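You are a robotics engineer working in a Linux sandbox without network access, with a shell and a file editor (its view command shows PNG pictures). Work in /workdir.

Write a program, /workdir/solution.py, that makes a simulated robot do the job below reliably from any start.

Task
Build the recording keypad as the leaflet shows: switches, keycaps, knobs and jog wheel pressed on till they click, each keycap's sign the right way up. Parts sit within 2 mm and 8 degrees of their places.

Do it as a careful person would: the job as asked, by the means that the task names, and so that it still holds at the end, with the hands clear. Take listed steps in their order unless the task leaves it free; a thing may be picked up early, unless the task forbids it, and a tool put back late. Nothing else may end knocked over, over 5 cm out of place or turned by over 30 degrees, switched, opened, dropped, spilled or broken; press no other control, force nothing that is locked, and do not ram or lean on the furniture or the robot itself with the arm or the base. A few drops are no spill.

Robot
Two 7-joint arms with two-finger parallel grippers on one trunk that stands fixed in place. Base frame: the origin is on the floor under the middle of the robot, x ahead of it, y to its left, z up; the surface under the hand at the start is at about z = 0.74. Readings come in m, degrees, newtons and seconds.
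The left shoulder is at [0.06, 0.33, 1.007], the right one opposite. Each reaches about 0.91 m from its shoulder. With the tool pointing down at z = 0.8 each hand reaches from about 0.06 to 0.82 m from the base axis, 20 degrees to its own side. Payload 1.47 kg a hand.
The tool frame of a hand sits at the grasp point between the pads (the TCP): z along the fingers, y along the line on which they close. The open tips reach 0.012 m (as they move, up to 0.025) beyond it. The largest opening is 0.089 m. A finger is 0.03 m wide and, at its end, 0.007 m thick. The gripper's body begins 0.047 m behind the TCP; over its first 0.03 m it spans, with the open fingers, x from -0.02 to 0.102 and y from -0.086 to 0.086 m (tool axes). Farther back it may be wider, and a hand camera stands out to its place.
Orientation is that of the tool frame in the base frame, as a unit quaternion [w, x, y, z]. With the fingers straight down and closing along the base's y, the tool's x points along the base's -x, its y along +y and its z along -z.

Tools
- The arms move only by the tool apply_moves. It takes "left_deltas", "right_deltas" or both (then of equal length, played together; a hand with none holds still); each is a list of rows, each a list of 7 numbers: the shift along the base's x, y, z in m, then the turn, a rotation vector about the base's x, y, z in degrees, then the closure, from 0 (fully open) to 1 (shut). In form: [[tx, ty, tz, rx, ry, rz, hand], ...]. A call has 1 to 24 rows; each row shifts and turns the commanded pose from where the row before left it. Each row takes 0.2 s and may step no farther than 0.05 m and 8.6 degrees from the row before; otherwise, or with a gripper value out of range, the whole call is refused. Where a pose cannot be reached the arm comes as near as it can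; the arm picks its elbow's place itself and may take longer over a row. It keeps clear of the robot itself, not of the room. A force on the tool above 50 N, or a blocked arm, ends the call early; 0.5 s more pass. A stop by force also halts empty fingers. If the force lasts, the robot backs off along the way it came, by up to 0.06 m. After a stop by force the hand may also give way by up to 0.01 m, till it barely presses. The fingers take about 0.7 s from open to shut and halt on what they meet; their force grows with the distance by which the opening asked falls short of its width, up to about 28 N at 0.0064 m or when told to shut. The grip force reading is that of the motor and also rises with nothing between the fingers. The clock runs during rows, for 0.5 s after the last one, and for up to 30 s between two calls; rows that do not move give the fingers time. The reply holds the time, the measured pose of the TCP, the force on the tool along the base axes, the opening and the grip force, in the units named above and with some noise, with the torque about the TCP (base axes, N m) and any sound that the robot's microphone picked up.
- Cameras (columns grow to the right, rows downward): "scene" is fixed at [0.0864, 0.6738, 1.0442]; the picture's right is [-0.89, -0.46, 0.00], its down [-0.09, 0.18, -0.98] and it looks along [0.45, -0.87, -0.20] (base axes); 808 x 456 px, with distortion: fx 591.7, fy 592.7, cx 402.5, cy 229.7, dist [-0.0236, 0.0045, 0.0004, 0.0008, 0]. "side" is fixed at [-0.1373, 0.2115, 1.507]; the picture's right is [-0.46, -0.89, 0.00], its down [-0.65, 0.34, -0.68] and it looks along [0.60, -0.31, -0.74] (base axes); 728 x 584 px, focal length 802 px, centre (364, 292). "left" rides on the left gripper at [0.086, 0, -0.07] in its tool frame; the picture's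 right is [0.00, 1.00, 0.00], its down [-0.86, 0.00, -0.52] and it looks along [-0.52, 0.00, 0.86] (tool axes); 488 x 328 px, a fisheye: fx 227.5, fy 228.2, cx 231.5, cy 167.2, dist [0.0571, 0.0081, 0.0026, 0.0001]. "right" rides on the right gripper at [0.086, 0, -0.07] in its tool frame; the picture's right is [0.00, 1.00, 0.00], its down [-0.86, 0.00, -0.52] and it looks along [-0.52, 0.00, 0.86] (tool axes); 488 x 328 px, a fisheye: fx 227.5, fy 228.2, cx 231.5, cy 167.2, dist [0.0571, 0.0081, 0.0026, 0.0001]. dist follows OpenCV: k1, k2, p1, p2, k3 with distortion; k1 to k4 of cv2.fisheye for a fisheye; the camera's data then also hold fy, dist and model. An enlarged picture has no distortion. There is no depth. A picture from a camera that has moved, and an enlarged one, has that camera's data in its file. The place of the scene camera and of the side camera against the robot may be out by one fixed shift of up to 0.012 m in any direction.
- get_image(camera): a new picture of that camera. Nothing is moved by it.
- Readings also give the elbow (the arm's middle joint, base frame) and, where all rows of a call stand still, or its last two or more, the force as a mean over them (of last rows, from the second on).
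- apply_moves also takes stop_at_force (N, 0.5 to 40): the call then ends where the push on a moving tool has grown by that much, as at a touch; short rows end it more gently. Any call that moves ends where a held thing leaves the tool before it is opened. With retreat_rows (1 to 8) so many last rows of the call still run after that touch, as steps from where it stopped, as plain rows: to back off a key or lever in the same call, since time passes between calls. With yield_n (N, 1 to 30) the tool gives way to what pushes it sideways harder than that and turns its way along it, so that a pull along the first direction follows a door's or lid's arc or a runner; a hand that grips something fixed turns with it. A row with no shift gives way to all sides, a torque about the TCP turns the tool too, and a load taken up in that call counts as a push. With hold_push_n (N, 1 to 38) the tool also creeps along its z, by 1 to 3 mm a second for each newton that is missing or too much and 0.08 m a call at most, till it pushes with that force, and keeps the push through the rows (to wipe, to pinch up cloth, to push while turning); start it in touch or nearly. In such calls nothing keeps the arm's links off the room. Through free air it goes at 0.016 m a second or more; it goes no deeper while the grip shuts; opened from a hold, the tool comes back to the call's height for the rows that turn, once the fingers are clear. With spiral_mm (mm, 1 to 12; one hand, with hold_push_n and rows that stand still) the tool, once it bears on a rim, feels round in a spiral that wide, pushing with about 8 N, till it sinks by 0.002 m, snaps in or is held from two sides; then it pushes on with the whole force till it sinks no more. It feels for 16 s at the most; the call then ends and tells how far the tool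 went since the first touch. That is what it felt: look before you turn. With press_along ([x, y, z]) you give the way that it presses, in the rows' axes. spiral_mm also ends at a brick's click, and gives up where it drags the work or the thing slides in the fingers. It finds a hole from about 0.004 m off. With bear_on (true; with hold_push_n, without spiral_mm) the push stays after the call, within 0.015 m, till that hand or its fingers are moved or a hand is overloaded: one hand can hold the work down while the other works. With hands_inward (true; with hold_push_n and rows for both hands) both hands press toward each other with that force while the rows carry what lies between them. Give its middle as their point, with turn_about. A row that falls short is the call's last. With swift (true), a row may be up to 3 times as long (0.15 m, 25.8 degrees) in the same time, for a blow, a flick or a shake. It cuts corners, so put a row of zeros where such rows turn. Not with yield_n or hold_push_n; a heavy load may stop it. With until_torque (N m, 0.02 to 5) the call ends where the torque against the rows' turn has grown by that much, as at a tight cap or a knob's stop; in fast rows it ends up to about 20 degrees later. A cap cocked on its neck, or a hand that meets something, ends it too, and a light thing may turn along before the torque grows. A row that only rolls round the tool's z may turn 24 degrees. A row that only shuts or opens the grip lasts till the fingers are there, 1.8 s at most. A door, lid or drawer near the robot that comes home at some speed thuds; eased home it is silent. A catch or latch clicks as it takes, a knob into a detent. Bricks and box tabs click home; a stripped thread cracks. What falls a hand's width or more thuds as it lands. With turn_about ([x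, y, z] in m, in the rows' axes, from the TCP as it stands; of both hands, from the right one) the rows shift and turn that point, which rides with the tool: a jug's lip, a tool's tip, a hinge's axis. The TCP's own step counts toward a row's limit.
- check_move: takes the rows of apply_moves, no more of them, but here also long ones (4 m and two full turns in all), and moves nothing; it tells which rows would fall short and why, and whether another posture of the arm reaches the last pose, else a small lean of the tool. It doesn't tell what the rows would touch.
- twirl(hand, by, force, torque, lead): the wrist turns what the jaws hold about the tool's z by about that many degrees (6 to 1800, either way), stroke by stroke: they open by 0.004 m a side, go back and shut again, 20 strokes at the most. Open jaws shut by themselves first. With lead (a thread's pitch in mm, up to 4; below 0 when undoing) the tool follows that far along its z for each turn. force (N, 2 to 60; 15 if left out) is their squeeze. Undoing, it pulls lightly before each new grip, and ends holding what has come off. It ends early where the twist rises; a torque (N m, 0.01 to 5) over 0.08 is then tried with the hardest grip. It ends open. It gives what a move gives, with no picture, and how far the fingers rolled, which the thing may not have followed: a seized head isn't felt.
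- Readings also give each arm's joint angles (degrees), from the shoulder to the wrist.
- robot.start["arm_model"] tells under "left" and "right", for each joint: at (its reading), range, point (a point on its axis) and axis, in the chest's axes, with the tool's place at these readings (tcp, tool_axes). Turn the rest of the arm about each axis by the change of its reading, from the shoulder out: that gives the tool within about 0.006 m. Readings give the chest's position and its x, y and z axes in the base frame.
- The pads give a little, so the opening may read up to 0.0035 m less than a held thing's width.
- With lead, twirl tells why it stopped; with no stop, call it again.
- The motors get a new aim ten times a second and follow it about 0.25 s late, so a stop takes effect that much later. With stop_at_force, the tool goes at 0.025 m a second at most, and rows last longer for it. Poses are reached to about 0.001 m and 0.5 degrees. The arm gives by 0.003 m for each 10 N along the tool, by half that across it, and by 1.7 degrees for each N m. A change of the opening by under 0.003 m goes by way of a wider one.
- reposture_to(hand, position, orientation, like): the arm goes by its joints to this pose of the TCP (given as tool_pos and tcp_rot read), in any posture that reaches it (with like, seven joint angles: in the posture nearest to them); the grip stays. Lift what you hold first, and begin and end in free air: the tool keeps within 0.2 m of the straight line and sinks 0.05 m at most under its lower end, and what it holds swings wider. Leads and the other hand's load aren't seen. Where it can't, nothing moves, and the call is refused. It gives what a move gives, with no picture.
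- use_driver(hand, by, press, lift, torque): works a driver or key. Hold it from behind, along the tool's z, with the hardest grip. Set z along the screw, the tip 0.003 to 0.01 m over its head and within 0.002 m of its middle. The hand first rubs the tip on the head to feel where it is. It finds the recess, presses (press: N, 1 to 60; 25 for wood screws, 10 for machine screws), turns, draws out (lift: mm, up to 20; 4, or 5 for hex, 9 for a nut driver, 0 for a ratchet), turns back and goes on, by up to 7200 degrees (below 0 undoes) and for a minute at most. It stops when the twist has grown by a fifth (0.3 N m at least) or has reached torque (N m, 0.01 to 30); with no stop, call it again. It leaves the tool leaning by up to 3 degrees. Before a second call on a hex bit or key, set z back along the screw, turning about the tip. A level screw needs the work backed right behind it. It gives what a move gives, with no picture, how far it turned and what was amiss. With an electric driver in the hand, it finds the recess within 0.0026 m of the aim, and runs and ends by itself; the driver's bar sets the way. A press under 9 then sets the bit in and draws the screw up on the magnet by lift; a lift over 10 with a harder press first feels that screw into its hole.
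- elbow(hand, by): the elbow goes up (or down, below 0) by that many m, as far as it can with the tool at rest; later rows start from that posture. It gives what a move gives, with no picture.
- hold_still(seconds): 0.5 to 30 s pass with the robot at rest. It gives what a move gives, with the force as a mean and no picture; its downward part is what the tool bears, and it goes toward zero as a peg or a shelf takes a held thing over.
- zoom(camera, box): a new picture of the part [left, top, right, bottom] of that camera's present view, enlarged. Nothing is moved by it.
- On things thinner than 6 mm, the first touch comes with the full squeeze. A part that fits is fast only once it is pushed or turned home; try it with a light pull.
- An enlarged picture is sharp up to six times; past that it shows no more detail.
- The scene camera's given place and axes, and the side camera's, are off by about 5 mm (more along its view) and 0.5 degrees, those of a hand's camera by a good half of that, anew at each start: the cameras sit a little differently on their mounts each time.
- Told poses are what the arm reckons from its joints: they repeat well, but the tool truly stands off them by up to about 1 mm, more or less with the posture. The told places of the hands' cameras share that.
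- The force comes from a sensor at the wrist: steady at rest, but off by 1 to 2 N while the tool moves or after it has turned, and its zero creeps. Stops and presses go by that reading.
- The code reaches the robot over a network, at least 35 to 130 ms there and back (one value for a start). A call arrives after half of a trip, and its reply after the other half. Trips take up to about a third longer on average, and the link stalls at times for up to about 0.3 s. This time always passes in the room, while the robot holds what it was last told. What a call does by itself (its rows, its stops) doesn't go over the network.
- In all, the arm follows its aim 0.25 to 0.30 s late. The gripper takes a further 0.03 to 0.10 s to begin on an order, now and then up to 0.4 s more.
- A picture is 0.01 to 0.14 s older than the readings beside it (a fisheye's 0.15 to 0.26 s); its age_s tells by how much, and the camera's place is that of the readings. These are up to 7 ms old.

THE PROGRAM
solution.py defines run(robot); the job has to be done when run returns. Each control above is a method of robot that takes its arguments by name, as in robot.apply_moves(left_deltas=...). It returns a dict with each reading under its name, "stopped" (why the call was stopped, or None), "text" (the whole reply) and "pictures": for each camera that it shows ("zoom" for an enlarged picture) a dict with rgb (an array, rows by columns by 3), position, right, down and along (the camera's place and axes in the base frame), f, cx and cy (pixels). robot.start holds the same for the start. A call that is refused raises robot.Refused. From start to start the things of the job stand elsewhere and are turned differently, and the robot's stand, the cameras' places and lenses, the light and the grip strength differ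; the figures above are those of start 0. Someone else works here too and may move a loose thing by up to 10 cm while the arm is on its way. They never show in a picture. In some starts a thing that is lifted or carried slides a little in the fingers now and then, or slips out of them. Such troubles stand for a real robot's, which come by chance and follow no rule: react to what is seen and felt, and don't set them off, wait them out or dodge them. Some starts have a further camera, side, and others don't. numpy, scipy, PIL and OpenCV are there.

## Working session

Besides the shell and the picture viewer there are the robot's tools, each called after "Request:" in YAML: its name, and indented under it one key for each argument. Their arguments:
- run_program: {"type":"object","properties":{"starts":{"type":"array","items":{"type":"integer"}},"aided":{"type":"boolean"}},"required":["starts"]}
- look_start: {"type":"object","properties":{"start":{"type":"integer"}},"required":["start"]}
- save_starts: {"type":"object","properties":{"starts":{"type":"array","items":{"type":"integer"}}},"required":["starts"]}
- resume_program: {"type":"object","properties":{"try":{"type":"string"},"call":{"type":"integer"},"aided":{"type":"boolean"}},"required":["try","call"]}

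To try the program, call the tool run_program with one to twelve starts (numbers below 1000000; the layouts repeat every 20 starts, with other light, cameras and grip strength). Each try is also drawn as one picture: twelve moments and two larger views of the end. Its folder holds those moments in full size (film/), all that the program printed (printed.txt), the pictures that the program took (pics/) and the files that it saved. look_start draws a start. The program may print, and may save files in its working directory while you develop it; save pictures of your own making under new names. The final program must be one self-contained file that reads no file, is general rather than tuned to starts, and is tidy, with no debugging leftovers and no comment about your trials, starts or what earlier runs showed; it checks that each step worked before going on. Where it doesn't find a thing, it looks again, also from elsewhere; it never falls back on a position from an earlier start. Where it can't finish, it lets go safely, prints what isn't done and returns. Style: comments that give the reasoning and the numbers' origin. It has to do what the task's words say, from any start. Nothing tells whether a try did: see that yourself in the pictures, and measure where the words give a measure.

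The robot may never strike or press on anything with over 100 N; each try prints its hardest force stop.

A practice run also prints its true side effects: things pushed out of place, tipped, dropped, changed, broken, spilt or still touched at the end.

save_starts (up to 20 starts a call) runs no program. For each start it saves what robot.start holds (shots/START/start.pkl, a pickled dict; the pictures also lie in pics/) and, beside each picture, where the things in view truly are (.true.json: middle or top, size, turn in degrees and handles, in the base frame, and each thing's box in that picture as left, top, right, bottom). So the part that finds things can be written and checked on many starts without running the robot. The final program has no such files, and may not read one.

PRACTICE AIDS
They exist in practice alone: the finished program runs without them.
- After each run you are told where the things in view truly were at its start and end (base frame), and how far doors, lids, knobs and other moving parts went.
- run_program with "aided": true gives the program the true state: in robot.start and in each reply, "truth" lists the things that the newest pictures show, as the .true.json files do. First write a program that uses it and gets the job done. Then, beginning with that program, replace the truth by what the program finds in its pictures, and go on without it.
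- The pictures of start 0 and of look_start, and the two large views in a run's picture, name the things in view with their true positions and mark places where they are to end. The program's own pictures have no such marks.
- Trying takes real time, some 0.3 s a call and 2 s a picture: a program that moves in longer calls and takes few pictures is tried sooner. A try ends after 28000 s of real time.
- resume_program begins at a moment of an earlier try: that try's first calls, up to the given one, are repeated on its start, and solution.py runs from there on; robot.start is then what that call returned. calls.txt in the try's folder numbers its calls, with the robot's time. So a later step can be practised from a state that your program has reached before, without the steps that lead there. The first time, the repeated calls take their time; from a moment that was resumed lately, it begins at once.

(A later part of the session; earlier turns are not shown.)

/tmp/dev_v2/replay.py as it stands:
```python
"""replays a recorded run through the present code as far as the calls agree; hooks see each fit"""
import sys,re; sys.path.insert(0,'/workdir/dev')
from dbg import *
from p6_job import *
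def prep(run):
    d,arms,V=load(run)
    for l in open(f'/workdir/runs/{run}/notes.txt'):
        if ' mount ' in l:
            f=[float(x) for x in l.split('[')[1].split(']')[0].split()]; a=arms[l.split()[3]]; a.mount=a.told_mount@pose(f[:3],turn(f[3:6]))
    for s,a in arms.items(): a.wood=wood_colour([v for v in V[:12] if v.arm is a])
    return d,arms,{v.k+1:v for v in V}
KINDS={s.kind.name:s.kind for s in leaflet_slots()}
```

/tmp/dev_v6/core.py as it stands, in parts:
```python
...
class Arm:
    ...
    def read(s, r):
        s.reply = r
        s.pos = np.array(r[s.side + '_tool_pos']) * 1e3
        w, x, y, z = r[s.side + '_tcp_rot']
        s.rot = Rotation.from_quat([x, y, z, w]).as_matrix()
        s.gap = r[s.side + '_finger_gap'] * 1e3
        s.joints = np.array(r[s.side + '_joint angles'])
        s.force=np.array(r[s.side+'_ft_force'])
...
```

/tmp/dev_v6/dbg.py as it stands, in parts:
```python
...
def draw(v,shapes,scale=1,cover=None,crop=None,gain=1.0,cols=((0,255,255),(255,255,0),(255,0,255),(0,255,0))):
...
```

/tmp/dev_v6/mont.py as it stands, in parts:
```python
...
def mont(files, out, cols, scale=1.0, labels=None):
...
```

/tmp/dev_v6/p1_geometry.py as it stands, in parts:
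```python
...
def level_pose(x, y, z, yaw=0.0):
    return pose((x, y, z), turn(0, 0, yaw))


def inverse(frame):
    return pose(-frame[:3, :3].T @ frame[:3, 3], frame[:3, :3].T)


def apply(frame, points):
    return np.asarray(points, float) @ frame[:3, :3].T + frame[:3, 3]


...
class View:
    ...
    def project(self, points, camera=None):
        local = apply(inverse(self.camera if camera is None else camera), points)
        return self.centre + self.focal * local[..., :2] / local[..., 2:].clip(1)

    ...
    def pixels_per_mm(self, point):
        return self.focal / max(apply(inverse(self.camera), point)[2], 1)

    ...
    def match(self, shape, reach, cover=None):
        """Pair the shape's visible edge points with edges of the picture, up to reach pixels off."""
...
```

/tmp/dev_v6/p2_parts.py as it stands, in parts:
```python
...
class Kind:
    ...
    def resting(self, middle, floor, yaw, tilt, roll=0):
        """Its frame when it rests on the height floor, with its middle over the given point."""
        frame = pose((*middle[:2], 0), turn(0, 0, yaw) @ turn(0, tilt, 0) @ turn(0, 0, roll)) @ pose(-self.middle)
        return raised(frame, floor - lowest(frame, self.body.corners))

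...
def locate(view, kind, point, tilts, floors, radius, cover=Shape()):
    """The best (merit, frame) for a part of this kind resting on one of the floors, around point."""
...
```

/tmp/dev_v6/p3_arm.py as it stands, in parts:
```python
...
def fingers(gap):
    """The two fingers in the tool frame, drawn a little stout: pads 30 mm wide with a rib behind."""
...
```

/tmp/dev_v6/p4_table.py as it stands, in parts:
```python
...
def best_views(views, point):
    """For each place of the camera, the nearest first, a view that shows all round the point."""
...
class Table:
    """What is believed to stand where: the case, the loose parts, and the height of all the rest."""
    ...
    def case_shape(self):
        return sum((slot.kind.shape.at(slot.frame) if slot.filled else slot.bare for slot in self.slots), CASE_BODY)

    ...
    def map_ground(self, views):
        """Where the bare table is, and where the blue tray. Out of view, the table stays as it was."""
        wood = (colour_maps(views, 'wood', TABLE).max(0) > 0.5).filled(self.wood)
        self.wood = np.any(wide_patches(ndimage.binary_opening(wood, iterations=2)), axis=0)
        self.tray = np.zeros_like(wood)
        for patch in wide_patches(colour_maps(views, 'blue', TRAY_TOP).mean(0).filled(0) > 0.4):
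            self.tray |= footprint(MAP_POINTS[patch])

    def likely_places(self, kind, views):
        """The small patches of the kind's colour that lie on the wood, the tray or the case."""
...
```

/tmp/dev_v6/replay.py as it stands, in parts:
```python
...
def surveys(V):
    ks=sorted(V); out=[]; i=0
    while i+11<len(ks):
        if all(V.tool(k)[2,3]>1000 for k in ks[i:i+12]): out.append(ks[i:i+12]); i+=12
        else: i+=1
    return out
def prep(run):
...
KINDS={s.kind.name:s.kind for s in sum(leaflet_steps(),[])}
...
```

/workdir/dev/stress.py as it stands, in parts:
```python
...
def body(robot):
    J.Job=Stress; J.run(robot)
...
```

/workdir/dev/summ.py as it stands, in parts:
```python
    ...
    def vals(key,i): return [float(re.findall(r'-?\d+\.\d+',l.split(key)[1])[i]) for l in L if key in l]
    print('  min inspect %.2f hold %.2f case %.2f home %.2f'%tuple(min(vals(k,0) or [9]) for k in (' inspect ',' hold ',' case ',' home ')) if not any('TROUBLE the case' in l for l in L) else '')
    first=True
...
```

Request:
run_program:
  starts: [41,44,45,47,49,43]

```text
start 41: the program ran to its end; ended at 1081 s after 714 calls; force stops 0; side effects: none; picture: runs/018_start41/film.png
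truly, at the start (base frame, m): keypad case middle [0.515, 0.077, 0.757], turned 173.0 degrees; key switch middle [0.638, 0.327, 0.749], turned -140.0 degrees; key switch middle [0.407, 0.299, 0.749], turned -157.0 degrees; key switch middle [0.534, 0.291, 0.754], turned -88.0 degrees; key switch middle [0.417, 0.24, 0.749], turned 97.0 degrees; key switch middle [0.673, 0.315, 0.749], turned 97.0 degrees; key switch middle [0.582, 0.323, 0.754], turned -88.0 degrees; key switch middle [0.583, 0.293, 0.754], turned -88.0 degrees; key switch middle [0.717, 0.195, 0.749], turned 50.0 degrees; blue keycap middle [0.594, -0.124, 0.745], turned -101.0 degrees; black keycap middle [0.508, -0.155, 0.745], turned -66.0 degrees; green keycap middle [0.61, -0.053, 0.745], turned -120.0 degrees; red keycap middle [0.536, -0.092, 0.745], turned -114.0 degrees; orange keycap middle [0.564, -0.191, 0.745], turned -165.0 degrees; purple keycap middle [0.497, -0.05, 0.745], turned 39.0 degrees; yellow keycap middle [0.66, 0.116, 0.745], turned -165.0 degrees
truly, at the end (base frame, m): keypad case middle [0.515, 0.077, 0.757], turned 173.0 degrees; key switch middle [0.592, 0.114, 0.763], turned 173.0 degrees; key switch middle [0.537, 0.076, 0.763], turned 173.0 degrees; key switch middle [0.562, 0.073, 0.763], turned -97.0 degrees; key switch middle [0.587, 0.07, 0.763], turned 83.0 degrees; key switch middle [0.512, 0.078, 0.763], turned 83.0 degrees; key switch middle [0.518, 0.123, 0.763], turned -97.0 degrees; key switch middle [0.543, 0.12, 0.763], turned 174.0 degrees; key switch middle [0.568, 0.117, 0.763], turned 83.0 degrees; blue keycap middle [0.592, 0.114, 0.775], turned 173.0 degrees; black keycap middle [0.568, 0.117, 0.775], turned 173.0 degrees; green keycap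 middle [0.543, 0.12, 0.775], turned 173.0 degrees; red keycap middle [0.518, 0.123, 0.775], turned 173.0 degrees; orange keycap middle [0.587, 0.07, 0.775], turned 173.0 degrees; purple keycap middle [0.562, 0.073, 0.775], turned 173.0 degrees; yellow keycap middle [0.537, 0.076, 0.775], turned 174.0 degrees
orange keycap: the fingers did not close on the orange keycap
orange keycap: dropped on purpose
black keycap: dropped on purpose
green keycap: dropped on purpose
teal knob: dropped on purpose
All parts clicked and were seen home.
real 1756

start 44: the program ran to its end; ended at 1984 s after 803 calls; force stops 0; side effects: none; picture: runs/018_start44/film.png
truly, at the start (base frame, m): keypad case middle [0.551, 0.118, 0.757], turned -153.0 degrees; key switch middle [0.336, 0.275, 0.749], turned 105.0 degrees; key switch middle [0.327, 0.217, 0.749], turned 56.0 degrees; key switch middle [0.365, 0.314, 0.749], turned 75.0 degrees; key switch middle [0.365, 0.205, 0.749], turned -20.0 degrees; key switch middle [0.487, 0.355, 0.754], turned -90.0 degrees; key switch middle [0.373, 0.376, 0.749], turned 155.0 degrees; key switch middle [0.487, 0.295, 0.754], turned -90.0 degrees; key switch middle [0.487, 0.265, 0.754], turned -90.0 degrees; blue keycap middle [0.421, -0.036, 0.745], turned -29.0 degrees; black keycap middle [0.302, -0.037, 0.745], turned -29.0 degrees; green keycap middle [0.592, -0.019, 0.745], turned 88.0 degrees; red keycap middle [0.37, 0.018, 0.745], turned -137.0 degrees; orange keycap middle [0.424, -0.184, 0.745], turned -108.0 degrees; purple keycap middle [0.304, -0.105, 0.745], turned 91.0 degrees; yellow keycap middle [0.545, -0.071, 0.745], turned -89.0 degrees
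truly, at the end (base frame, m): keypad case middle [0.551, 0.118, 0.757], turned -153.0 degrees; key switch middle [0.592, 0.141, 0.763], turned 117.0 degrees; key switch middle [0.57, 0.129, 0.763], turned 27.0 degrees; key switch middle [0.548, 0.118, 0.763], turned 27.0 degrees; key switch middle [0.571, 0.181, 0.763], turned 27.0 degrees; key switch middle [0.594, 0.192, 0.763], turned -153.0 degrees; key switch middle [0.614, 0.152, 0.763], turned 117.0 degrees; key switch middle [0.549, 0.169, 0.763], turned -153.0 degrees; key switch middle [0.527, 0.158, 0.763], turned -63.0 degrees; blue keycap middle [0.594, 0.192, 0.775], turned -152.0 degrees; black keycap middle [0.571, 0.181, 0.775], turned -152.0 degrees; green keycap middle [0.514, 0.125, 0.767], turned -153.0 degrees; red keycap middle [0.37, 0.018, 0.745], turned -137.0 degrees; orange keycap middle [0.614, 0.152, 0.775], turned -152.0 degrees; purple keycap middle [0.592, 0.141, 0.775], turned -152.0 degrees; yellow keycap middle [0.57, 0.129, 0.775], turned -153.0 degrees
white keycap: dropped on purpose
white keycap: the white keycap is not where it was seen
white keycap: the hand met something on its way down
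white keycap: the hand met something on its way down
white keycap: the white keycap is not where it was seen
white keycap: the fingers did not close on the white keycap
white keycap: the white keycap is not where it was seen
white keycap: the white keycap is not where it was seen
white keycap: the hand met something on its way down
white keycap: the fingers did not close on the white keycap
white keycap: the white keycap is not where it was seen
white keycap: the fingers did not close on the white keycap
blue keycap: dropped on purpose
blue keycap: the hand met something on its way down
green keycap: dropped on purpose
Traceback (most recent call last):
  File "/workdir/dev/runner.py", line 13, in run
    try: (body or J.run)(robot)
         ~~~~~~~~~~~~~~~^^^^^^^
  File "/workdir/dev/stress.py", line 26, in body
    J.Job=Stress; J.run(robot)
                  ~~~~~^^^^^^^
  File "/workdir/dev/p6_job.py", line 442, in run
    job.build()
    ~~~~~~~~~^^
  File "/workdir/dev/p6_job.py", line 432, in build
    self.fill(slot)
    ~~~~~~~~~^^^^^^
  File "/workdir/dev/p6_job.py", line 410, in fill
    self.look_over()
    ~~~~~~~~~~~~~~^^
  File "/workdir/dev/stress.py", line 8, in look_over
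    if s.surveys>16: raise RuntimeError('practice cut off')
                     ^^^^^^^^^^^^^^^^^^^^^^^^^^^^^^^^^^^^^^
RuntimeError: practice cut off
real 3251

start 45: the program ran to its end; ended at 1365 s after 828 calls; force stops 0; side effects: none; picture: runs/018_start45/film.png
truly, at the start (base frame, m): keypad case middle [0.52, 0.058, 0.757], turned -66.0 degrees; key switch middle [0.292, 0.216, 0.749], turned -174.0 degrees; key switch middle [0.332, 0.233, 0.749], turned 65.0 degrees; key switch middle [0.374, 0.241, 0.749], turned 134.0 degrees; key switch middle [0.437, 0.215, 0.754], turned -90.0 degrees; key switch middle [0.61, 0.245, 0.749], turned -82.0 degrees; key switch middle [0.487, 0.275, 0.754], turned -90.0 degrees; key switch middle [0.487, 0.245, 0.754], turned -90.0 degrees; key switch middle [0.487, 0.215, 0.754], turned -90.0 degrees; blue keycap middle [0.469, -0.182, 0.745], turned -73.0 degrees; black keycap middle [0.314, -0.206, 0.745], turned -50.0 degrees; green keycap middle [0.413, -0.091, 0.745], turned 174.0 degrees; red keycap middle [0.369, -0.024, 0.745], turned 27.0 degrees; orange keycap middle [0.395, -0.216, 0.745], turned 128.0 degrees; purple keycap middle [0.349, -0.151, 0.745], turned -65.0 degrees; yellow keycap middle [0.575, -0.086, 0.745], turned -89.0 degrees
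truly, at the end (base frame, m): keypad case middle [0.519, 0.057, 0.757], turned -66.0 degrees; key switch middle [0.52, 0.054, 0.763], turned 114.0 degrees; key switch middle [0.499, 0.1, 0.763], turned 24.0 degrees; key switch middle [0.489, 0.122, 0.763], turned 114.0 degrees; key switch middle [0.509, 0.077, 0.763], turned -156.0 degrees; key switch middle [0.448, 0.104, 0.763], turned -66.0 degrees; key switch middle [0.479, 0.035, 0.763], turned -155.0 degrees; key switch middle [0.468, 0.058, 0.763], turned -66.0 degrees; key switch middle [0.458, 0.081, 0.763], turned -66.0 degrees; blue keycap middle [0.448, 0.104, 0.775], turned -66.0 degrees; black keycap middle [0.458, 0.081, 0.775], turned -66.0 degrees; green keycap middle [0.468, 0.058, 0.775], turned -66.0 degrees; red keycap middle [0.486, 0.083, 0.767], turned -52.0 degrees; orange keycap middle [0.489, 0.122, 0.775], turned -66.0 degrees; purple keycap middle [0.499, 0.1, 0.775], turned -65.0 degrees; yellow keycap middle [0.509, 0.077, 0.775], turned -65.0 degrees
yellow keycap: dropped on purpose
green keycap: dropped on purpose
red keycap: dropped on purpose
red keycap: the hand met something on its way down
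red keycap: the hand met something on its way down
red keycap: the hand met something on its way down
red keycap: the hand met something on its way down
red keycap: the hand met something on its way down
red keycap: the hand met something on its way down
red keycap: the hand met something on its way down
red keycap: the hand met something on its way down
red keycap: the hand met something on its way down
red keycap: the hand met something on its way down
red keycap: the hand met something on its way down
Traceback (most recent call last):
  File "/workdir/dev/runner.py", line 13, in run
    try: (body or J.run)(robot)
         ~~~~~~~~~~~~~~~^^^^^^^
  File "/workdir/dev/stress.py", line 26, in body
    J.Job=Stress; J.run(robot)
                  ~~~~~^^^^^^^
  File "/workdir/dev/p6_job.py", line 442, in run
    job.build()
    ~~~~~~~~~^^
  File "/workdir/dev/p6_job.py", line 432, in build
    self.fill(slot)
    ~~~~~~~~~^^^^^^
  File "/workdir/dev/p6_job.py", line 410, in fill
    self.look_over()
    ~~~~~~~~~~~~~~^^
  File "/workdir/dev/stress.py", line 8, in look_over
    if s.surveys>16: raise RuntimeError('practice cut off')
                     ^^^^^^^^^^^^^^^^^^^^^^^^^^^^^^^^^^^^^^
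RuntimeError: practice cut off
real 2061

start 47: the program ran to its end; ended at 1402 s after 749 calls; force stops 0; side effects: none; picture: runs/018_start47/film.png
truly, at the start (base frame, m): keypad case middle [0.327, -0.088, 0.757], turned -177.0 degrees; key switch middle [0.394, 0.248, 0.754], turned -93.0 degrees; key switch middle [0.392, 0.218, 0.754], turned -93.0 degrees; key switch middle [0.339, 0.163, 0.749], turned -8.0 degrees; key switch middle [0.335, 0.029, 0.749], turned -98.0 degrees; key switch middle [0.444, 0.245, 0.754], turned -93.0 degrees; key switch middle [0.442, 0.215, 0.754], turned -93.0 degrees; key switch middle [0.441, 0.185, 0.754], turned -93.0 degrees; key switch middle [0.44, 0.093, 0.749], turned -38.0 degrees; blue keycap middle [0.477, -0.264, 0.745], turned 144.0 degrees; black keycap middle [0.33, -0.296, 0.745], turned 111.0 degrees; green keycap middle [0.561, -0.221, 0.745], turned -29.0 degrees; red keycap middle [0.315, -0.189, 0.745], turned -96.0 degrees; orange keycap middle [0.52, -0.345, 0.745], turned -140.0 degrees; purple keycap middle [0.411, -0.263, 0.745], turned -13.0 degrees; yellow keycap middle [0.488, -0.195, 0.745], turned -82.0 degrees
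truly, at the end (base frame, m): keypad case middle [0.326, -0.089, 0.757], turned -178.0 degrees; key switch middle [0.347, -0.042, 0.763], turned -88.0 degrees; key switch middle [0.323, -0.088, 0.763], turned -179.0 degrees; key switch middle [0.322, -0.043, 0.763], turned -88.0 degrees; key switch middle [0.398, -0.085, 0.763], turned -88.0 degrees; key switch middle [0.372, -0.041, 0.763], turned -88.0 degrees; key switch middle [0.397, -0.04, 0.763], turned -178.0 degrees; key switch middle [0.348, -0.087, 0.763], turned -178.0 degrees; key switch middle [0.373, -0.086, 0.763], turned 2.0 degrees; blue keycap middle [0.355, -0.058, 0.767], turned -178.0 degrees; black keycap middle [0.33, -0.296, 0.745], turned 111.0 degrees; green keycap middle [0.561, -0.221, 0.745], turned -29.0 degrees; red keycap middle [0.315, -0.189, 0.745], turned -96.0 degrees; orange keycap middle [0.398, -0.085, 0.775], turned -178.0 degrees; purple keycap middle [0.334, -0.067, 0.767], turned -139.0 degrees; yellow keycap middle [0.348, -0.087, 0.775], turned -179.0 degrees
purple keycap: dropped on purpose
purple keycap: the hand met something on its way down
purple keycap: the hand met something on its way down
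purple keycap: the hand met something on its way down
purple keycap: the hand met something on its way down
purple keycap: the hand met something on its way down
purple keycap: the hand met something on its way down
purple keycap: the hand met something on its way down
purple keycap: the hand met something on its way down
purple keycap: the hand met something on its way down
blue keycap: dropped on purpose
blue keycap: the hand met something on its way down
blue keycap: the hand met something on its way down
Traceback (most recent call last):
  File "/workdir/dev/runner.py", line 13, in run
    try: (body or J.run)(robot)
         ~~~~~~~~~~~~~~~^^^^^^^
  File "/workdir/dev/stress.py", line 26, in body
    J.Job=Stress; J.run(robot)
                  ~~~~~^^^^^^^
  File "/workdir/dev/p6_job.py", line 442, in run
    job.build()
    ~~~~~~~~~^^
  File "/workdir/dev/p6_job.py", line 432, in build
    self.fill(slot)
    ~~~~~~~~~^^^^^^
  File "/workdir/dev/p6_job.py", line 410, in fill
    self.look_over()
    ~~~~~~~~~~~~~~^^
  File "/workdir/dev/stress.py", line 8, in look_over
    if s.surveys>16: raise RuntimeError('practice cut off')
                     ^^^^^^^^^^^^^^^^^^^^^^^^^^^^^^^^^^^^^^
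RuntimeError: practice cut off
real 2227

start 49: the program ran to its end; ended at 1548 s after 916 calls; force stops 0; side effects: none; picture: runs/018_start49/film.png
truly, at the start (base frame, m): keypad case middle [0.462, 0.16, 0.757], turned -90.0 degrees; key switch middle [0.307, 0.316, 0.749], turned -78.0 degrees; key switch middle [0.353, 0.378, 0.749], turned 34.0 degrees; key switch middle [0.263, 0.282, 0.749], turned -79.0 degrees; key switch middle [0.246, 0.244, 0.749], turned -40.0 degrees; key switch middle [0.513, 0.471, 0.749], turned -133.0 degrees; key switch middle [0.437, 0.375, 0.754], turned -90.0 degrees; key switch middle [0.437, 0.345, 0.754], turned -90.0 degrees; key switch middle [0.318, 0.257, 0.749], turned 134.0 degrees; blue keycap middle [0.391, -0.044, 0.745], turned -69.0 degrees; black keycap middle [0.355, -0.165, 0.745], turned 19.0 degrees; green keycap middle [0.49, -0.07, 0.745], turned 168.0 degrees; red keycap middle [0.322, 0.19, 0.745], turned 112.0 degrees; orange keycap middle [0.341, -0.103, 0.745], turned -12.0 degrees; purple keycap middle [0.247, 0.012, 0.745], turned 60.0 degrees; yellow keycap middle [0.511, -0.026, 0.745], turned 99.0 degrees
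truly, at the end (base frame, m): keypad case middle [0.461, 0.16, 0.757], turned -90.0 degrees; key switch middle [0.415, 0.182, 0.763], turned -90.0 degrees; key switch middle [0.415, 0.157, 0.763], turned 0.0 degrees; key switch middle [0.415, 0.232, 0.763], turned 0.0 degrees; key switch middle [0.46, 0.157, 0.763], turned 0.0 degrees; key switch middle [0.46, 0.207, 0.763], turned 180.0 degrees; key switch middle [0.415, 0.207, 0.763], turned -90.0 degrees; key switch middle [0.46, 0.232, 0.763], turned -90.0 degrees; key switch middle [0.46, 0.182, 0.763], turned 90.0 degrees; blue keycap middle [0.415, 0.232, 0.775], turned -90.0 degrees; black keycap middle [0.415, 0.207, 0.775], turned -90.0 degrees; green keycap middle [0.415, 0.182, 0.775], turned -90.0 degrees; red keycap middle [0.415, 0.157, 0.775], turned -90.0 degrees; orange keycap middle [0.46, 0.232, 0.775], turned -90.0 degrees; purple keycap middle [0.46, 0.207, 0.775], turned -90.0 degrees; yellow keycap middle [0.46, 0.182, 0.775], turned -90.0 degrees
switch: the hand met something on its way down
purple keycap: dropped on purpose
purple keycap: the hand met something on its way down
blue keycap: dropped on purpose
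green keycap: dropped on purpose
green keycap: the hand met something on its way down
green keycap: the hand met something on its way down
green keycap: the part has slipped out of the fingers
teal knob: dropped on purpose
pink knob: the hand met something on its way down
All parts clicked and were seen home.
real 2444

start 43: the program ran to its end; ended at 1150 s after 749 calls; force stops 0; side effects: none; picture: runs/018_start43/film.png
truly, at the start (base frame, m): keypad case middle [0.578, 0.062, 0.757], turned -98.0 degrees; key switch middle [0.373, 0.274, 0.749], turned -50.0 degrees; key switch middle [0.338, 0.265, 0.749], turned 97.0 degrees; key switch middle [0.32, 0.12, 0.749], turned 168.0 degrees; key switch middle [0.437, 0.215, 0.754], turned -90.0 degrees; key switch middle [0.487, 0.305, 0.754], turned -90.0 degrees; key switch middle [0.487, 0.275, 0.754], turned -90.0 degrees; key switch middle [0.487, 0.245, 0.754], turned -90.0 degrees; key switch middle [0.487, 0.215, 0.754], turned -90.0 degrees; blue keycap middle [0.484, -0.127, 0.745], turned -109.0 degrees; black keycap middle [0.437, -0.212, 0.745], turned 168.0 degrees; green keycap middle [0.64, -0.163, 0.745], turned -42.0 degrees; red keycap middle [0.378, -0.067, 0.745], turned 108.0 degrees; orange keycap middle [0.466, -0.248, 0.745], turned -172.0 degrees; purple keycap middle [0.421, -0.162, 0.745], turned 39.0 degrees; yellow keycap middle [0.594, -0.145, 0.745], turned -179.0 degrees
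truly, at the end (base frame, m): keypad case middle [0.577, 0.062, 0.757], turned -98.0 degrees; key switch middle [0.541, 0.14, 0.763], turned -8.0 degrees; key switch middle [0.531, 0.065, 0.763], turned 172.0 degrees; key switch middle [0.582, 0.109, 0.763], turned 172.0 degrees; key switch middle [0.586, 0.133, 0.763], turned -98.0 degrees; key switch middle [0.576, 0.059, 0.763], turned -98.0 degrees; key switch middle [0.538, 0.115, 0.763], turned -98.0 degrees; key switch middle [0.534, 0.09, 0.763], turned 172.0 degrees; key switch middle [0.579, 0.084, 0.763], turned -98.0 degrees; blue keycap middle [0.541, 0.14, 0.775], turned -98.0 degrees; black keycap middle [0.538, 0.115, 0.775], turned -97.0 degrees; green keycap middle [0.534, 0.09, 0.775], turned -98.0 degrees; red keycap middle [0.531, 0.065, 0.775], turned -98.0 degrees; orange keycap middle [0.586, 0.133, 0.775], turned -98.0 degrees; purple keycap middle [0.582, 0.109, 0.775], turned -98.0 degrees; yellow keycap middle [0.579, 0.084, 0.775], turned -98.0 degrees
white keycap: dropped on purpose
green keycap: dropped on purpose
green keycap: the fingers did not close on the green keycap
red keycap: dropped on purpose
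gold knob: dropped on purpose
All parts clicked and were seen home.
real 1839
```

```bash
cd /workdir; for s in 45 47 41 43; do echo == $s; awk '/DROP/{p=1} p' runs/018_start$s/notes.txt | grep -A4 -E "DROP|sweep|TROUBLE the (hand|fing)" | grep -E "DROP|sweep|TROUBLE the|inspect| plan " | sed 's/  */ /g; s/keycap//; s/TROUBLE the//' | cut -c1-125 | head -$((s==45?22:16)); done
```

```text
== 45
241 t369 DROP yellow  lane [-21. -22. 55.]
267 t416 inspect yellow  0.5 (([481.2, 64.5, 770. ]), 22, 28) propped
357 t581 DROP green  lane [ -7. -20. 54.]
383 t629 inspect green  0.82 (([496.2, 58.8, 767.5]), -63, 0) 
383 t629 plan left 48.0 move [493. 57. 791.] tw -120 lean 15 [342. 158. 740.] -121 [-10. 0. 21.5]
387 t639 note sweep [-11.1 -19.7] [ 9.2 -23.4 31.4] [-0.1 0.2 0. ] False
412 t675 inspect green  0.85 (([515.3, 19.2, 767.5]), -64, 0) 
412 t675 plan left 1.3 seat [517. 16. 790.] tw -30 lean 0 [468. 58. 770.] -32 [-3. 0. 22.7]
435 t708 DROP red  lane [-31. -25. 55.]
461 t744 inspect red  0.82 (([482.5, 87.9, 767.5]), -54, 0) 
461 t744 plan left 69.5 move [483. 88. 790.] tw -114 lean 0 [345. 160. 740.] -113 [ 0. 0. 22.7]
465 t753 note sweep [-43.2 -20.2] [-61.8 -22.7 32.5] [-1.1 0.7 0.9] True
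490 t799 inspect red  0.84 (([485.2, 83.8, 767.5]), -54, 0) 
490 t799 plan left 75.4 move [476. 77. 790.] tw -113 lean 0 [342. 158. 740.] -111 [-11. 0. 22.7]
494 t808 note sweep [-38.5 -19.5] [-62. -22.9 32.5] [-0.7 0.4 -0.2] True
519 t846 inspect red  0.83 (([485.1, 83.5, 767.5]), -52, 0) 
519 t846 plan left 76.6 move [485. 83. 790.] tw -112 lean 0 [345. 160. 740.] -111 [ 0. 0. 22.7]
521 t850  hand met something on its way down
546 t888 inspect red  0.87 (([485. , 82.9, 767.5]), -52, 0) 
546 t888 plan left 76.5 move [485. 83. 790.] tw 69 lean 0 [345. 160. 740.] 69 [ 0. 0. 22.7]
548 t893  hand met something on its way down
573 t944 inspect red  0.85 (([485.3, 83.3, 767.5]), -52, 0) 
== 47
243 t381 DROP purple  slot [-44. -5. 54.]
271 t431 inspect purple  0.76 (([366.1, -65.7, 767.5]), -160, 0) 
271 t431 plan right 48.3 move [365. -62. 791.] tw 69 lean 15 [548. -8. 740.] 76 [-10. 0. 21.5]
275 t442 note sweep [-40.3 -20. ] [-33.5 -23.9 33.8] [1.5 1.1 0.6] True
302 t504 inspect purple  0.78 (([336.9, -69.6, 767.5]), -161, 0) 
302 t504 plan right 47.9 move [336. -66. 791.] tw 65 lean 15 [410. 60. 740.] 61 [-10. 0. 21.5]
306 t513 note sweep [-11.8 -16.5] [-33.6 -23.6 33. ] [1.4 1.3 0.7] True
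333 t567 inspect purple  0.78 (([336.2, -70. , 767.5]), -154, 0) 
333 t567 plan right 48.8 move [334. -66. 791.] tw 72 lean 15 [428. 42. 740.] 70 [-10. 0. 21.5]
335 t572  hand met something on its way down
360 t618 inspect purple  0.67 (([336.3, -70.5, 767.5]), -153, 0) 
360 t618 plan left 55.0 move [333. -72. 791.] tw -97 lean 15 [308. 75. 740.] -107 [-10. 0. 21.5]
362 t625  hand met something on its way down
387 t678 inspect purple  0.66 (([336.5, -70.5, 767.5]), -153, 0) 
387 t678 plan left 61.2 move [327. -75. 790.] tw -97 lean 0 [402. 60. 740.] -114 [-11. 0. 22.7]
389 t684  hand met something on its way down
== 41
231 t362 DROP orange  lane [ 1. -19. 55.]
258 t425 inspect orange  0.74 (([519.1, 95.7, 767.5]), 171, 0) 
258 t425 plan left 39.7 move [520. 100. 791.] tw 108 lean 15 [ 435. -105. 740.] 130 [-10. 0. 21.5]
378 t591 DROP black  lane [-75. -27. 55.]
404 t636 inspect black  0.76 (([595.7, 94.4, 767.5]), 176, 0) 
404 t636 plan left 53.0 move [596. 100. 790.] tw -71 lean 0 [440. 232. 740.] -80 [ 6. 0. 22.7]
408 t648 note sweep [-76.5 -26.8] [ 10.4 -23.8 33.1] [ 0. -0.1 -0.2] False
433 t690 inspect black  0.82 (([485.4, 109.3, 767.5]), 171, 0) 
433 t690 plan left 4.7 move [485. 109. 790.] tw 19 lean 0 [440. 232. 740.] 6 [ 0. 0. 22.7]
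469 t737 DROP green  slot [-18. -50. 55.]
496 t786 inspect green  0.86 (([656.7, 224.3, 745.5]), -144, 0) 
496 t786 plan left 0.5 seat [654. 223. 768.] tw 46 lean 0 [543. 120. 770.] 17 [ 3. -0. 22.7]
564 t872 DROP teal knob lane [ 0. -22. 58.]
590 t911 inspect teal knob 0.8 (([518.9, 99.7, 770.5]), 0, 0) 
590 t911 plan left 55.8 move [519. 106. 792.] tw -64 lean 0 [440. 232. 740.] -76 [ 6. 0. 21.5]
594 t921 note sweep [ 0.3 -22.9] [ 9.3 -23.5 32.5] [0.1 0. 0.1] False
== 43
306 t471 DROP white  slot [ 8. 2. 56.]
333 t519 inspect white  0.75 (([621.4, 2.6, 767.5]), -175, 0) 
333 t519 plan left 0.6 seat [618. 2. 790.] tw 36 lean 0 [575. 58. 770.] 110 [ 3. -0. 22.7]
395 t612 DROP green  slot [-21. -50. 55.]
421 t658 inspect green  0.69 (([476.5, 97.1, 745.5]), -109, 0) 
421 t658 plan left 0.3 seat [476. 94. 768.] tw -79 lean 0 [534. 90. 770.] -71 [-3. 0. 22.7]
424 t663  fingers did not close on the green 
450 t700 inspect green  0.75 (([385.1, 111.6, 745.5]), -113, 0) 
450 t700 plan left 0.3 seat [384. 109. 768.] tw -79 lean 0 [534. 89. 770.] -71 [-3. -0. 22.7]
471 t734 DROP red  lane [-52. -22. 54.]
497 t776 inspect red  0.78 (([564.1, 117.3, 767.5]), -98, 0) 
497 t776 plan left 66.8 move [564. 117. 790.] tw 15 lean 0 [380. 18. 740.] 36 [ 0. 0. 22.7]
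501 t788 note sweep [-54.7 -20.1] [ 9.3 -24.6 32.2] [-0.1 0.2 -0.2] False
526 t832 inspect red  0.67 (([552.7, 29.2, 767.5]), -96, 0) 
526 t832 plan left 1.4 seat [552. 26. 790.] tw -64 lean 0 [531. 65. 770.] -68 [-3. -0. 22.7]
564 t879 DROP gold knob lane [-69. -24. 58.]
```

```bash
cd /workdir; awk '/DROP/{p=1} p' runs/018_start44/notes.txt | grep -E "DROP|sweep|TROUBLE the|inspect| plan | grip " | sed 's/  */ /g; s/keycap//; s/TROUBLE the//' | cut -c1-105 | head -42; grep " survey " runs/018_start44/notes.txt | grep -o "^[0-9]* \|white [^ ]*" | tr '\n' ' '
```

```text
261 t383 DROP white  slot [ 3. -5. 55.]
287 t431 inspect white  0.42 (([453.9, 117.3, 768.3]), 133, 123) propped
289 t465 inspect white  0.53 (([438.7, 133. , 747.3]), -63, 88) propped
289 t465  white  is not where it was seen
317 t557 inspect white  0.45 (([695.1, 8.7, 759.6]), 75, 84) propped
319 t589 inspect white  0.48 (([700.9, -7.9, 749. ]), -98, 89) 
319 t589 plan right 107.0 move [697. -30. 767.] tw 55 lean 55 [502. -62. 740.] 87 [-2.5 0. 29. ]
321 t597  hand met something on its way down
349 t652 inspect white  0.56 (([525.2, 23.7, 748.4]), -134, 123) propped
349 t652 plan right 110.6 move [530. 14. 772.] tw 80 lean 0 [527. 20. 759.] 80 [11. 0. 24.]
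351 t687  hand met something on its way down
376 t730 inspect white  0.44 (([462.4, 55.3, 789.8]), 89, 60) propped
378 t764 inspect white  0.55 (([461.7, 88. , 748.3]), -63, 86) propped
378 t764  white  is not where it was seen
406 t858 inspect white  0.5 (([694.9, 16.4, 770.9]), 1, 81) propped
411 t893 inspect white  0.55 (([696.7, 29.2, 766.9]), -70, 128) propped
411 t893 plan left 39.9 move [686. 30. 791.] tw -158 lean 0 [701. 28. 778.] -158 [-11. 0. 24.]
414 t919 grip 0.0 [ 0.4 0. -0.8] [ 12 61 28 57 -26 67 -147]
414 t919  fingers did not close on the white 
440 t969 inspect white  0.32 (([579.9, 56.3, 768.3]), 88, 120) propped
442 t1003 inspect white  0.26 (([576.6, 58.8, 758.1]), 26, 87) propped
442 t1003  white  is not where it was seen
467 t1079 inspect white  0.35 (([608. , 166.7, 789.1]), 118, 96) propped
469 t1108 inspect white  0.53 (([614.4, 151.5, 765.9]), -62, 172) propped
469 t1108  white  is not where it was seen
497 t1201 inspect white  0.47 (([695.2, 15.1, 768.6]), 3, 81) propped
499 t1228 inspect white  0.48 (([702.1, -7.5, 748.9]), -98, 89) 
499 t1228 plan right 118.8 move [700. -18. 775.] tw -126 lean 0 [ 433. -170. 749.] -121 [-11. 0. 26.]
501 t1236  hand met something on its way down
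529 t1296 inspect white  0.51 (([697. , 18.7, 769.7]), -11, 82) propped
534 t1328 inspect white  0.55 (([695.1, 16.8, 767. ]), 73, 57) propped
534 t1328 plan left 28.5 move [684. 14. 793.] tw -138 lean 0 [691. 18. 772.] -138 [-11. 0. 26.]
537 t1354 grip 0.0 [ 0.4 -0.6 -0.1] [ 15 62 25 53 -24 68 -129]
537 t1354  fingers did not close on the white 
563 t1398 inspect white  0.45 (([444. , 92.7, 788.6]), 108, 60) propped
565 t1432 inspect white  0.34 (([461.9, 90.1, 767.4]), -64, 87) propped
565 t1432  white  is not where it was seen
593 t1525 inspect white  0.5 (([696.5, 16.6, 770.2]), -4, 81) propped
598 t1568 inspect white  0.54 (([697. , 22.3, 766.8]), -70, 128) propped
598 t1568 plan left 40.2 move [686. 23. 793.] tw -157 lean 0 [701. 22. 778.] -157 [-11. 0. 26.]
601 t1600 grip 0.0 [0. 0.6 0.3] [ 12 62 28 55 -26 68 -146]
601 t1600  fingers did not close on the white 
43  white :0.58@476,-35 285  white :0.42@444,123/T87 312  white :0.35@700,-7/T85 344  white :0.46@533,36/T89 374  white :0.47@470,72/T86 401  white :0.36@701,-6/T85 438  white :0.47@576,58/T89 465  white :0.35@614,167/T88 492  white :0.36@701,-7/T85 524  white :0.46@709,4/T88 561  white :0.45@457,98/T86 588  white :0.36@703,-6/T85 625  white :0.47@709,2/T88 655  white :0.34@627,141/T87 683  white :0.36@702,-6/T85 712  white :0.73@501,111 793  white :0.66@501,111 
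```

```bash
cd /workdir; cat > /tmp/w.py <<'E'
import sys; sys.path.insert(0,'/workdir/dev')
from replay import *
run='018_start44'; d,arms,V=prep(run); S=surveys(V); K=KINDS['white keycap']
T=Table(); T.case=level_pose(551,118,PLATE,-152.7)
for s in T.slots[:11]: s.filled=True
ims=[];lab=[]
for ks in S[1:4]:
    views=[V[k] for k in ks]; T.map_ground(views)
    P=T.likely_places(K,views); loc=[apply(inverse(T.case),p).round() for p in P]
    print(ks[-1],len(P),[tuple(l[:2].astype(int).tolist()) for l in loc if abs(l[0])<100 and abs(l[1])<72])
    c=apply(T.case,(-20,-20,8))
    for v in best_views(views,c)[:2]:
        ims.append(draw(v,[],crop=(c,75,450))); lab.append(str(v.k))
mont(ims,'/workdir/view/v.png',3,1,lab)
E
timeout 500 python3 /tmp/w.py
```

```text
285 39 [(-8, -12), (-85, -20), (-86, 17), (-88, -58), (-85, 61), (-25, 64), (81, 63), (57, 64), (-30, -17), (9, 64), (-53, 64), (66, -65), (-55, 17), (1, -65), (93, -62), (94, -22), (-55, -16), (-32, 17), (94, 11), (-1, 35), (24, -26)]
312 44 [(-5, -11), (-89, -21), (-86, 17), (-89, -60), (-89, 60), (-33, 65), (4, 66), (56, 67), (85, 64), (-15, -65), (-29, -21), (91, -27), (88, -62), (94, 11), (-65, 20), (51, -62), (11, -53), (-55, -22), (-34, 18), (-1, 35), (23, -28), (22, 9), (22, 34)]
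344 43 [(-3, -9), (-89, -21), (-86, 17), (-88, -58), (-88, 63), (10, 66), (58, 66), (85, 64), (-33, 65), (-32, -20), (-60, 18), (94, 11), (91, -60), (55, -64), (93, -19), (-10, -65), (-32, 17), (-54, -19), (-1, 35), (24, -26)]
```

View /workdir/view/v.png

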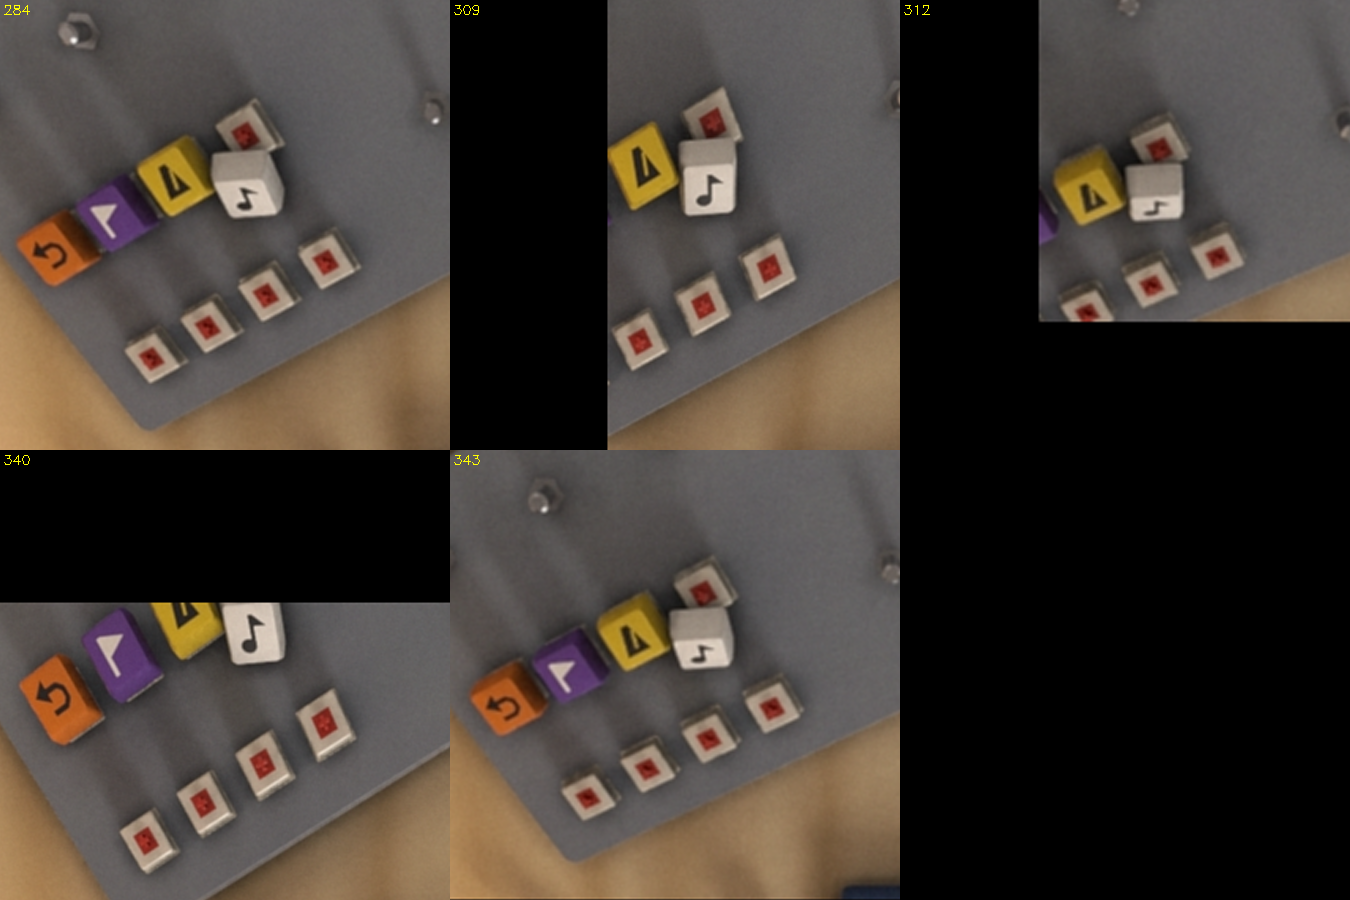

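```bash
cd /workdir; cat > /tmp/m.py <<'E'
import sys,glob,re; sys.path.insert(0,'/workdir/dev')
from replay import *
import scipy.linalg, p2_parts
def shares(v,shape,cover):
    slack=max(0.8,0.3*v.pixels_per_mm(shape.edges[:,0].mean(0))); pts,found,ac,w=v.match(shape,1.5*slack,cover)
    if not len(pts): return 0,0
    g=w*np.exp(-0.5*(((v.project(pts)-found)*ac).sum(1)/slack)**2)
    return g.mean(), scipy.linalg.eigh((ac.T*g)@ac, ac.T@ac+4*np.eye(2),eigvals_only=True)[0]
for run in sys.argv[1:]:
    L=open(f'/workdir/runs/{run}/notes.txt').read().splitlines(); d=None; n=0; out=[]
    for i,l in enumerate(L):
        m=re.match(r'(\d+) t\d+ inspect ([a-z ]+) (\d\.\d+) \(\(\[(.*)\]\), (-?\d+), (\d+)\)',l)
        if not m or int(m[6])<20 or float(m[3])<0.46 or n>=7: continue
        nxt=[x for x in L[i+1:i+6] if ' grip ' in x or 'TROUBLE' in x]
        real=bool(nxt) and ' grip ' in nxt[0] and float(nxt[0].split()[3])>10
        if d is None: d,arms,V=prep(run)
        n+=1; K=KINDS[m[2]]; v=V[int(m[1])]; p=np.array([float(x) for x in m[4].split(',')]); tilt=int(m[6])
        s=[x for x in L[:i] if ' survey ' in x][-1]; T=Table(); T.case=level_pose(*[float(x) for x in s.split('[')[1].split(']')[0].split()],float(s.split(']')[1].split()[0]))
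        for sl in T.slots[:sum(' home ' in x for x in L[:i])]: sl.filled=True
        cover=fingers(v.gap).at(v.tool)+T.case_shape().at(T.case)
        floor=p[2]-apply(K.resting(p,0,0,tilt),K.middle)[2]; tl=(tilt,); p2_parts.LEANING=tl if 'propped' in l else ()
        sc,f=locate(v,K,p,tl,[floor],4,cover)
        if f is None: continue
        a,mm=shares(v,K.body.at(f),cover); out.append(f"{'REAL' if real else 'else'} {m[2][:5]} T{tilt} a{a:.2f} m{mm:.2f}")
    if out: print(run[1:3]+run[-3:],'|'.join(out),flush=True)
    d=V=None
E
timeout 570 python3 /tmp/m.py 018_start44 018_start45 018_start49 018_start43 016_start49 016_start44 016_start45 016_start41 016_start47 017_start100 017_start115
```

```text
18t44 else white T88 a0.81 m0.02|else white T89 a0.69 m0.35|else white T123 a0.94 m0.00|else white T86 a0.92 m0.00|else white T81 a0.69 m0.16|else white T128 a0.72 m0.09|else white T172 a0.81 m0.14
18t45 REAL yello T28 a0.77 m0.65
18t49 else green T92 a0.88 m0.77|else green T92 a0.86 m0.76|else green T92 a0.87 m0.76|REAL green T91 a0.77 m0.69|REAL green T91 a0.86 m0.79
18t43 REAL pink  T180 a0.53 m0.44|REAL pink  T90 a0.65 m0.55
16t49 else switc T27 a0.37 m0.15|else switc T45 a0.78 m0.70|REAL switc T43 a0.83 m0.79|REAL switc T45 a0.84 m0.75|REAL switc T99 a0.73 m0.65|REAL switc T99 a0.78 m0.72|REAL switc T99 a0.79 m0.73
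16t44 REAL switc T21 a0.78 m0.72|REAL switc T90 a0.73 m0.69|else switc T99 a0.73 m0.69|REAL switc T99 a0.78 m0.74|REAL orang T146 a0.91 m0.77|REAL orang T180 a0.83 m0.76|REAL orang T92 a0.87 m0.78
16t45 REAL switc T93 a0.79 m0.71|REAL switc T99 a0.75 m0.69|REAL switc T21 a0.80 m0.73|else switc T99 a0.77 m0.72|else switc T99 a0.76 m0.69|else switc T99 a0.76 m0.70|else switc T99 a0.78 m0.74
16t41 REAL switc T44 a0.75 m0.69|REAL switc T45 a0.77 m0.72|REAL switc T99 a0.78 m0.74|REAL switc T99 a0.77 m0.73|REAL switc T26 a0.81 m0.75|REAL switc T44 a0.74 m0.70|REAL purpl T126 a0.76 m0.63
17100 REAL switc T99 a0.73 m0.69|else switc T99 a0.77 m0.73|else switc T99 a0.69 m0.64|REAL switc T99 a0.71 m0.66|REAL switc T99 a0.68 m0.63
```

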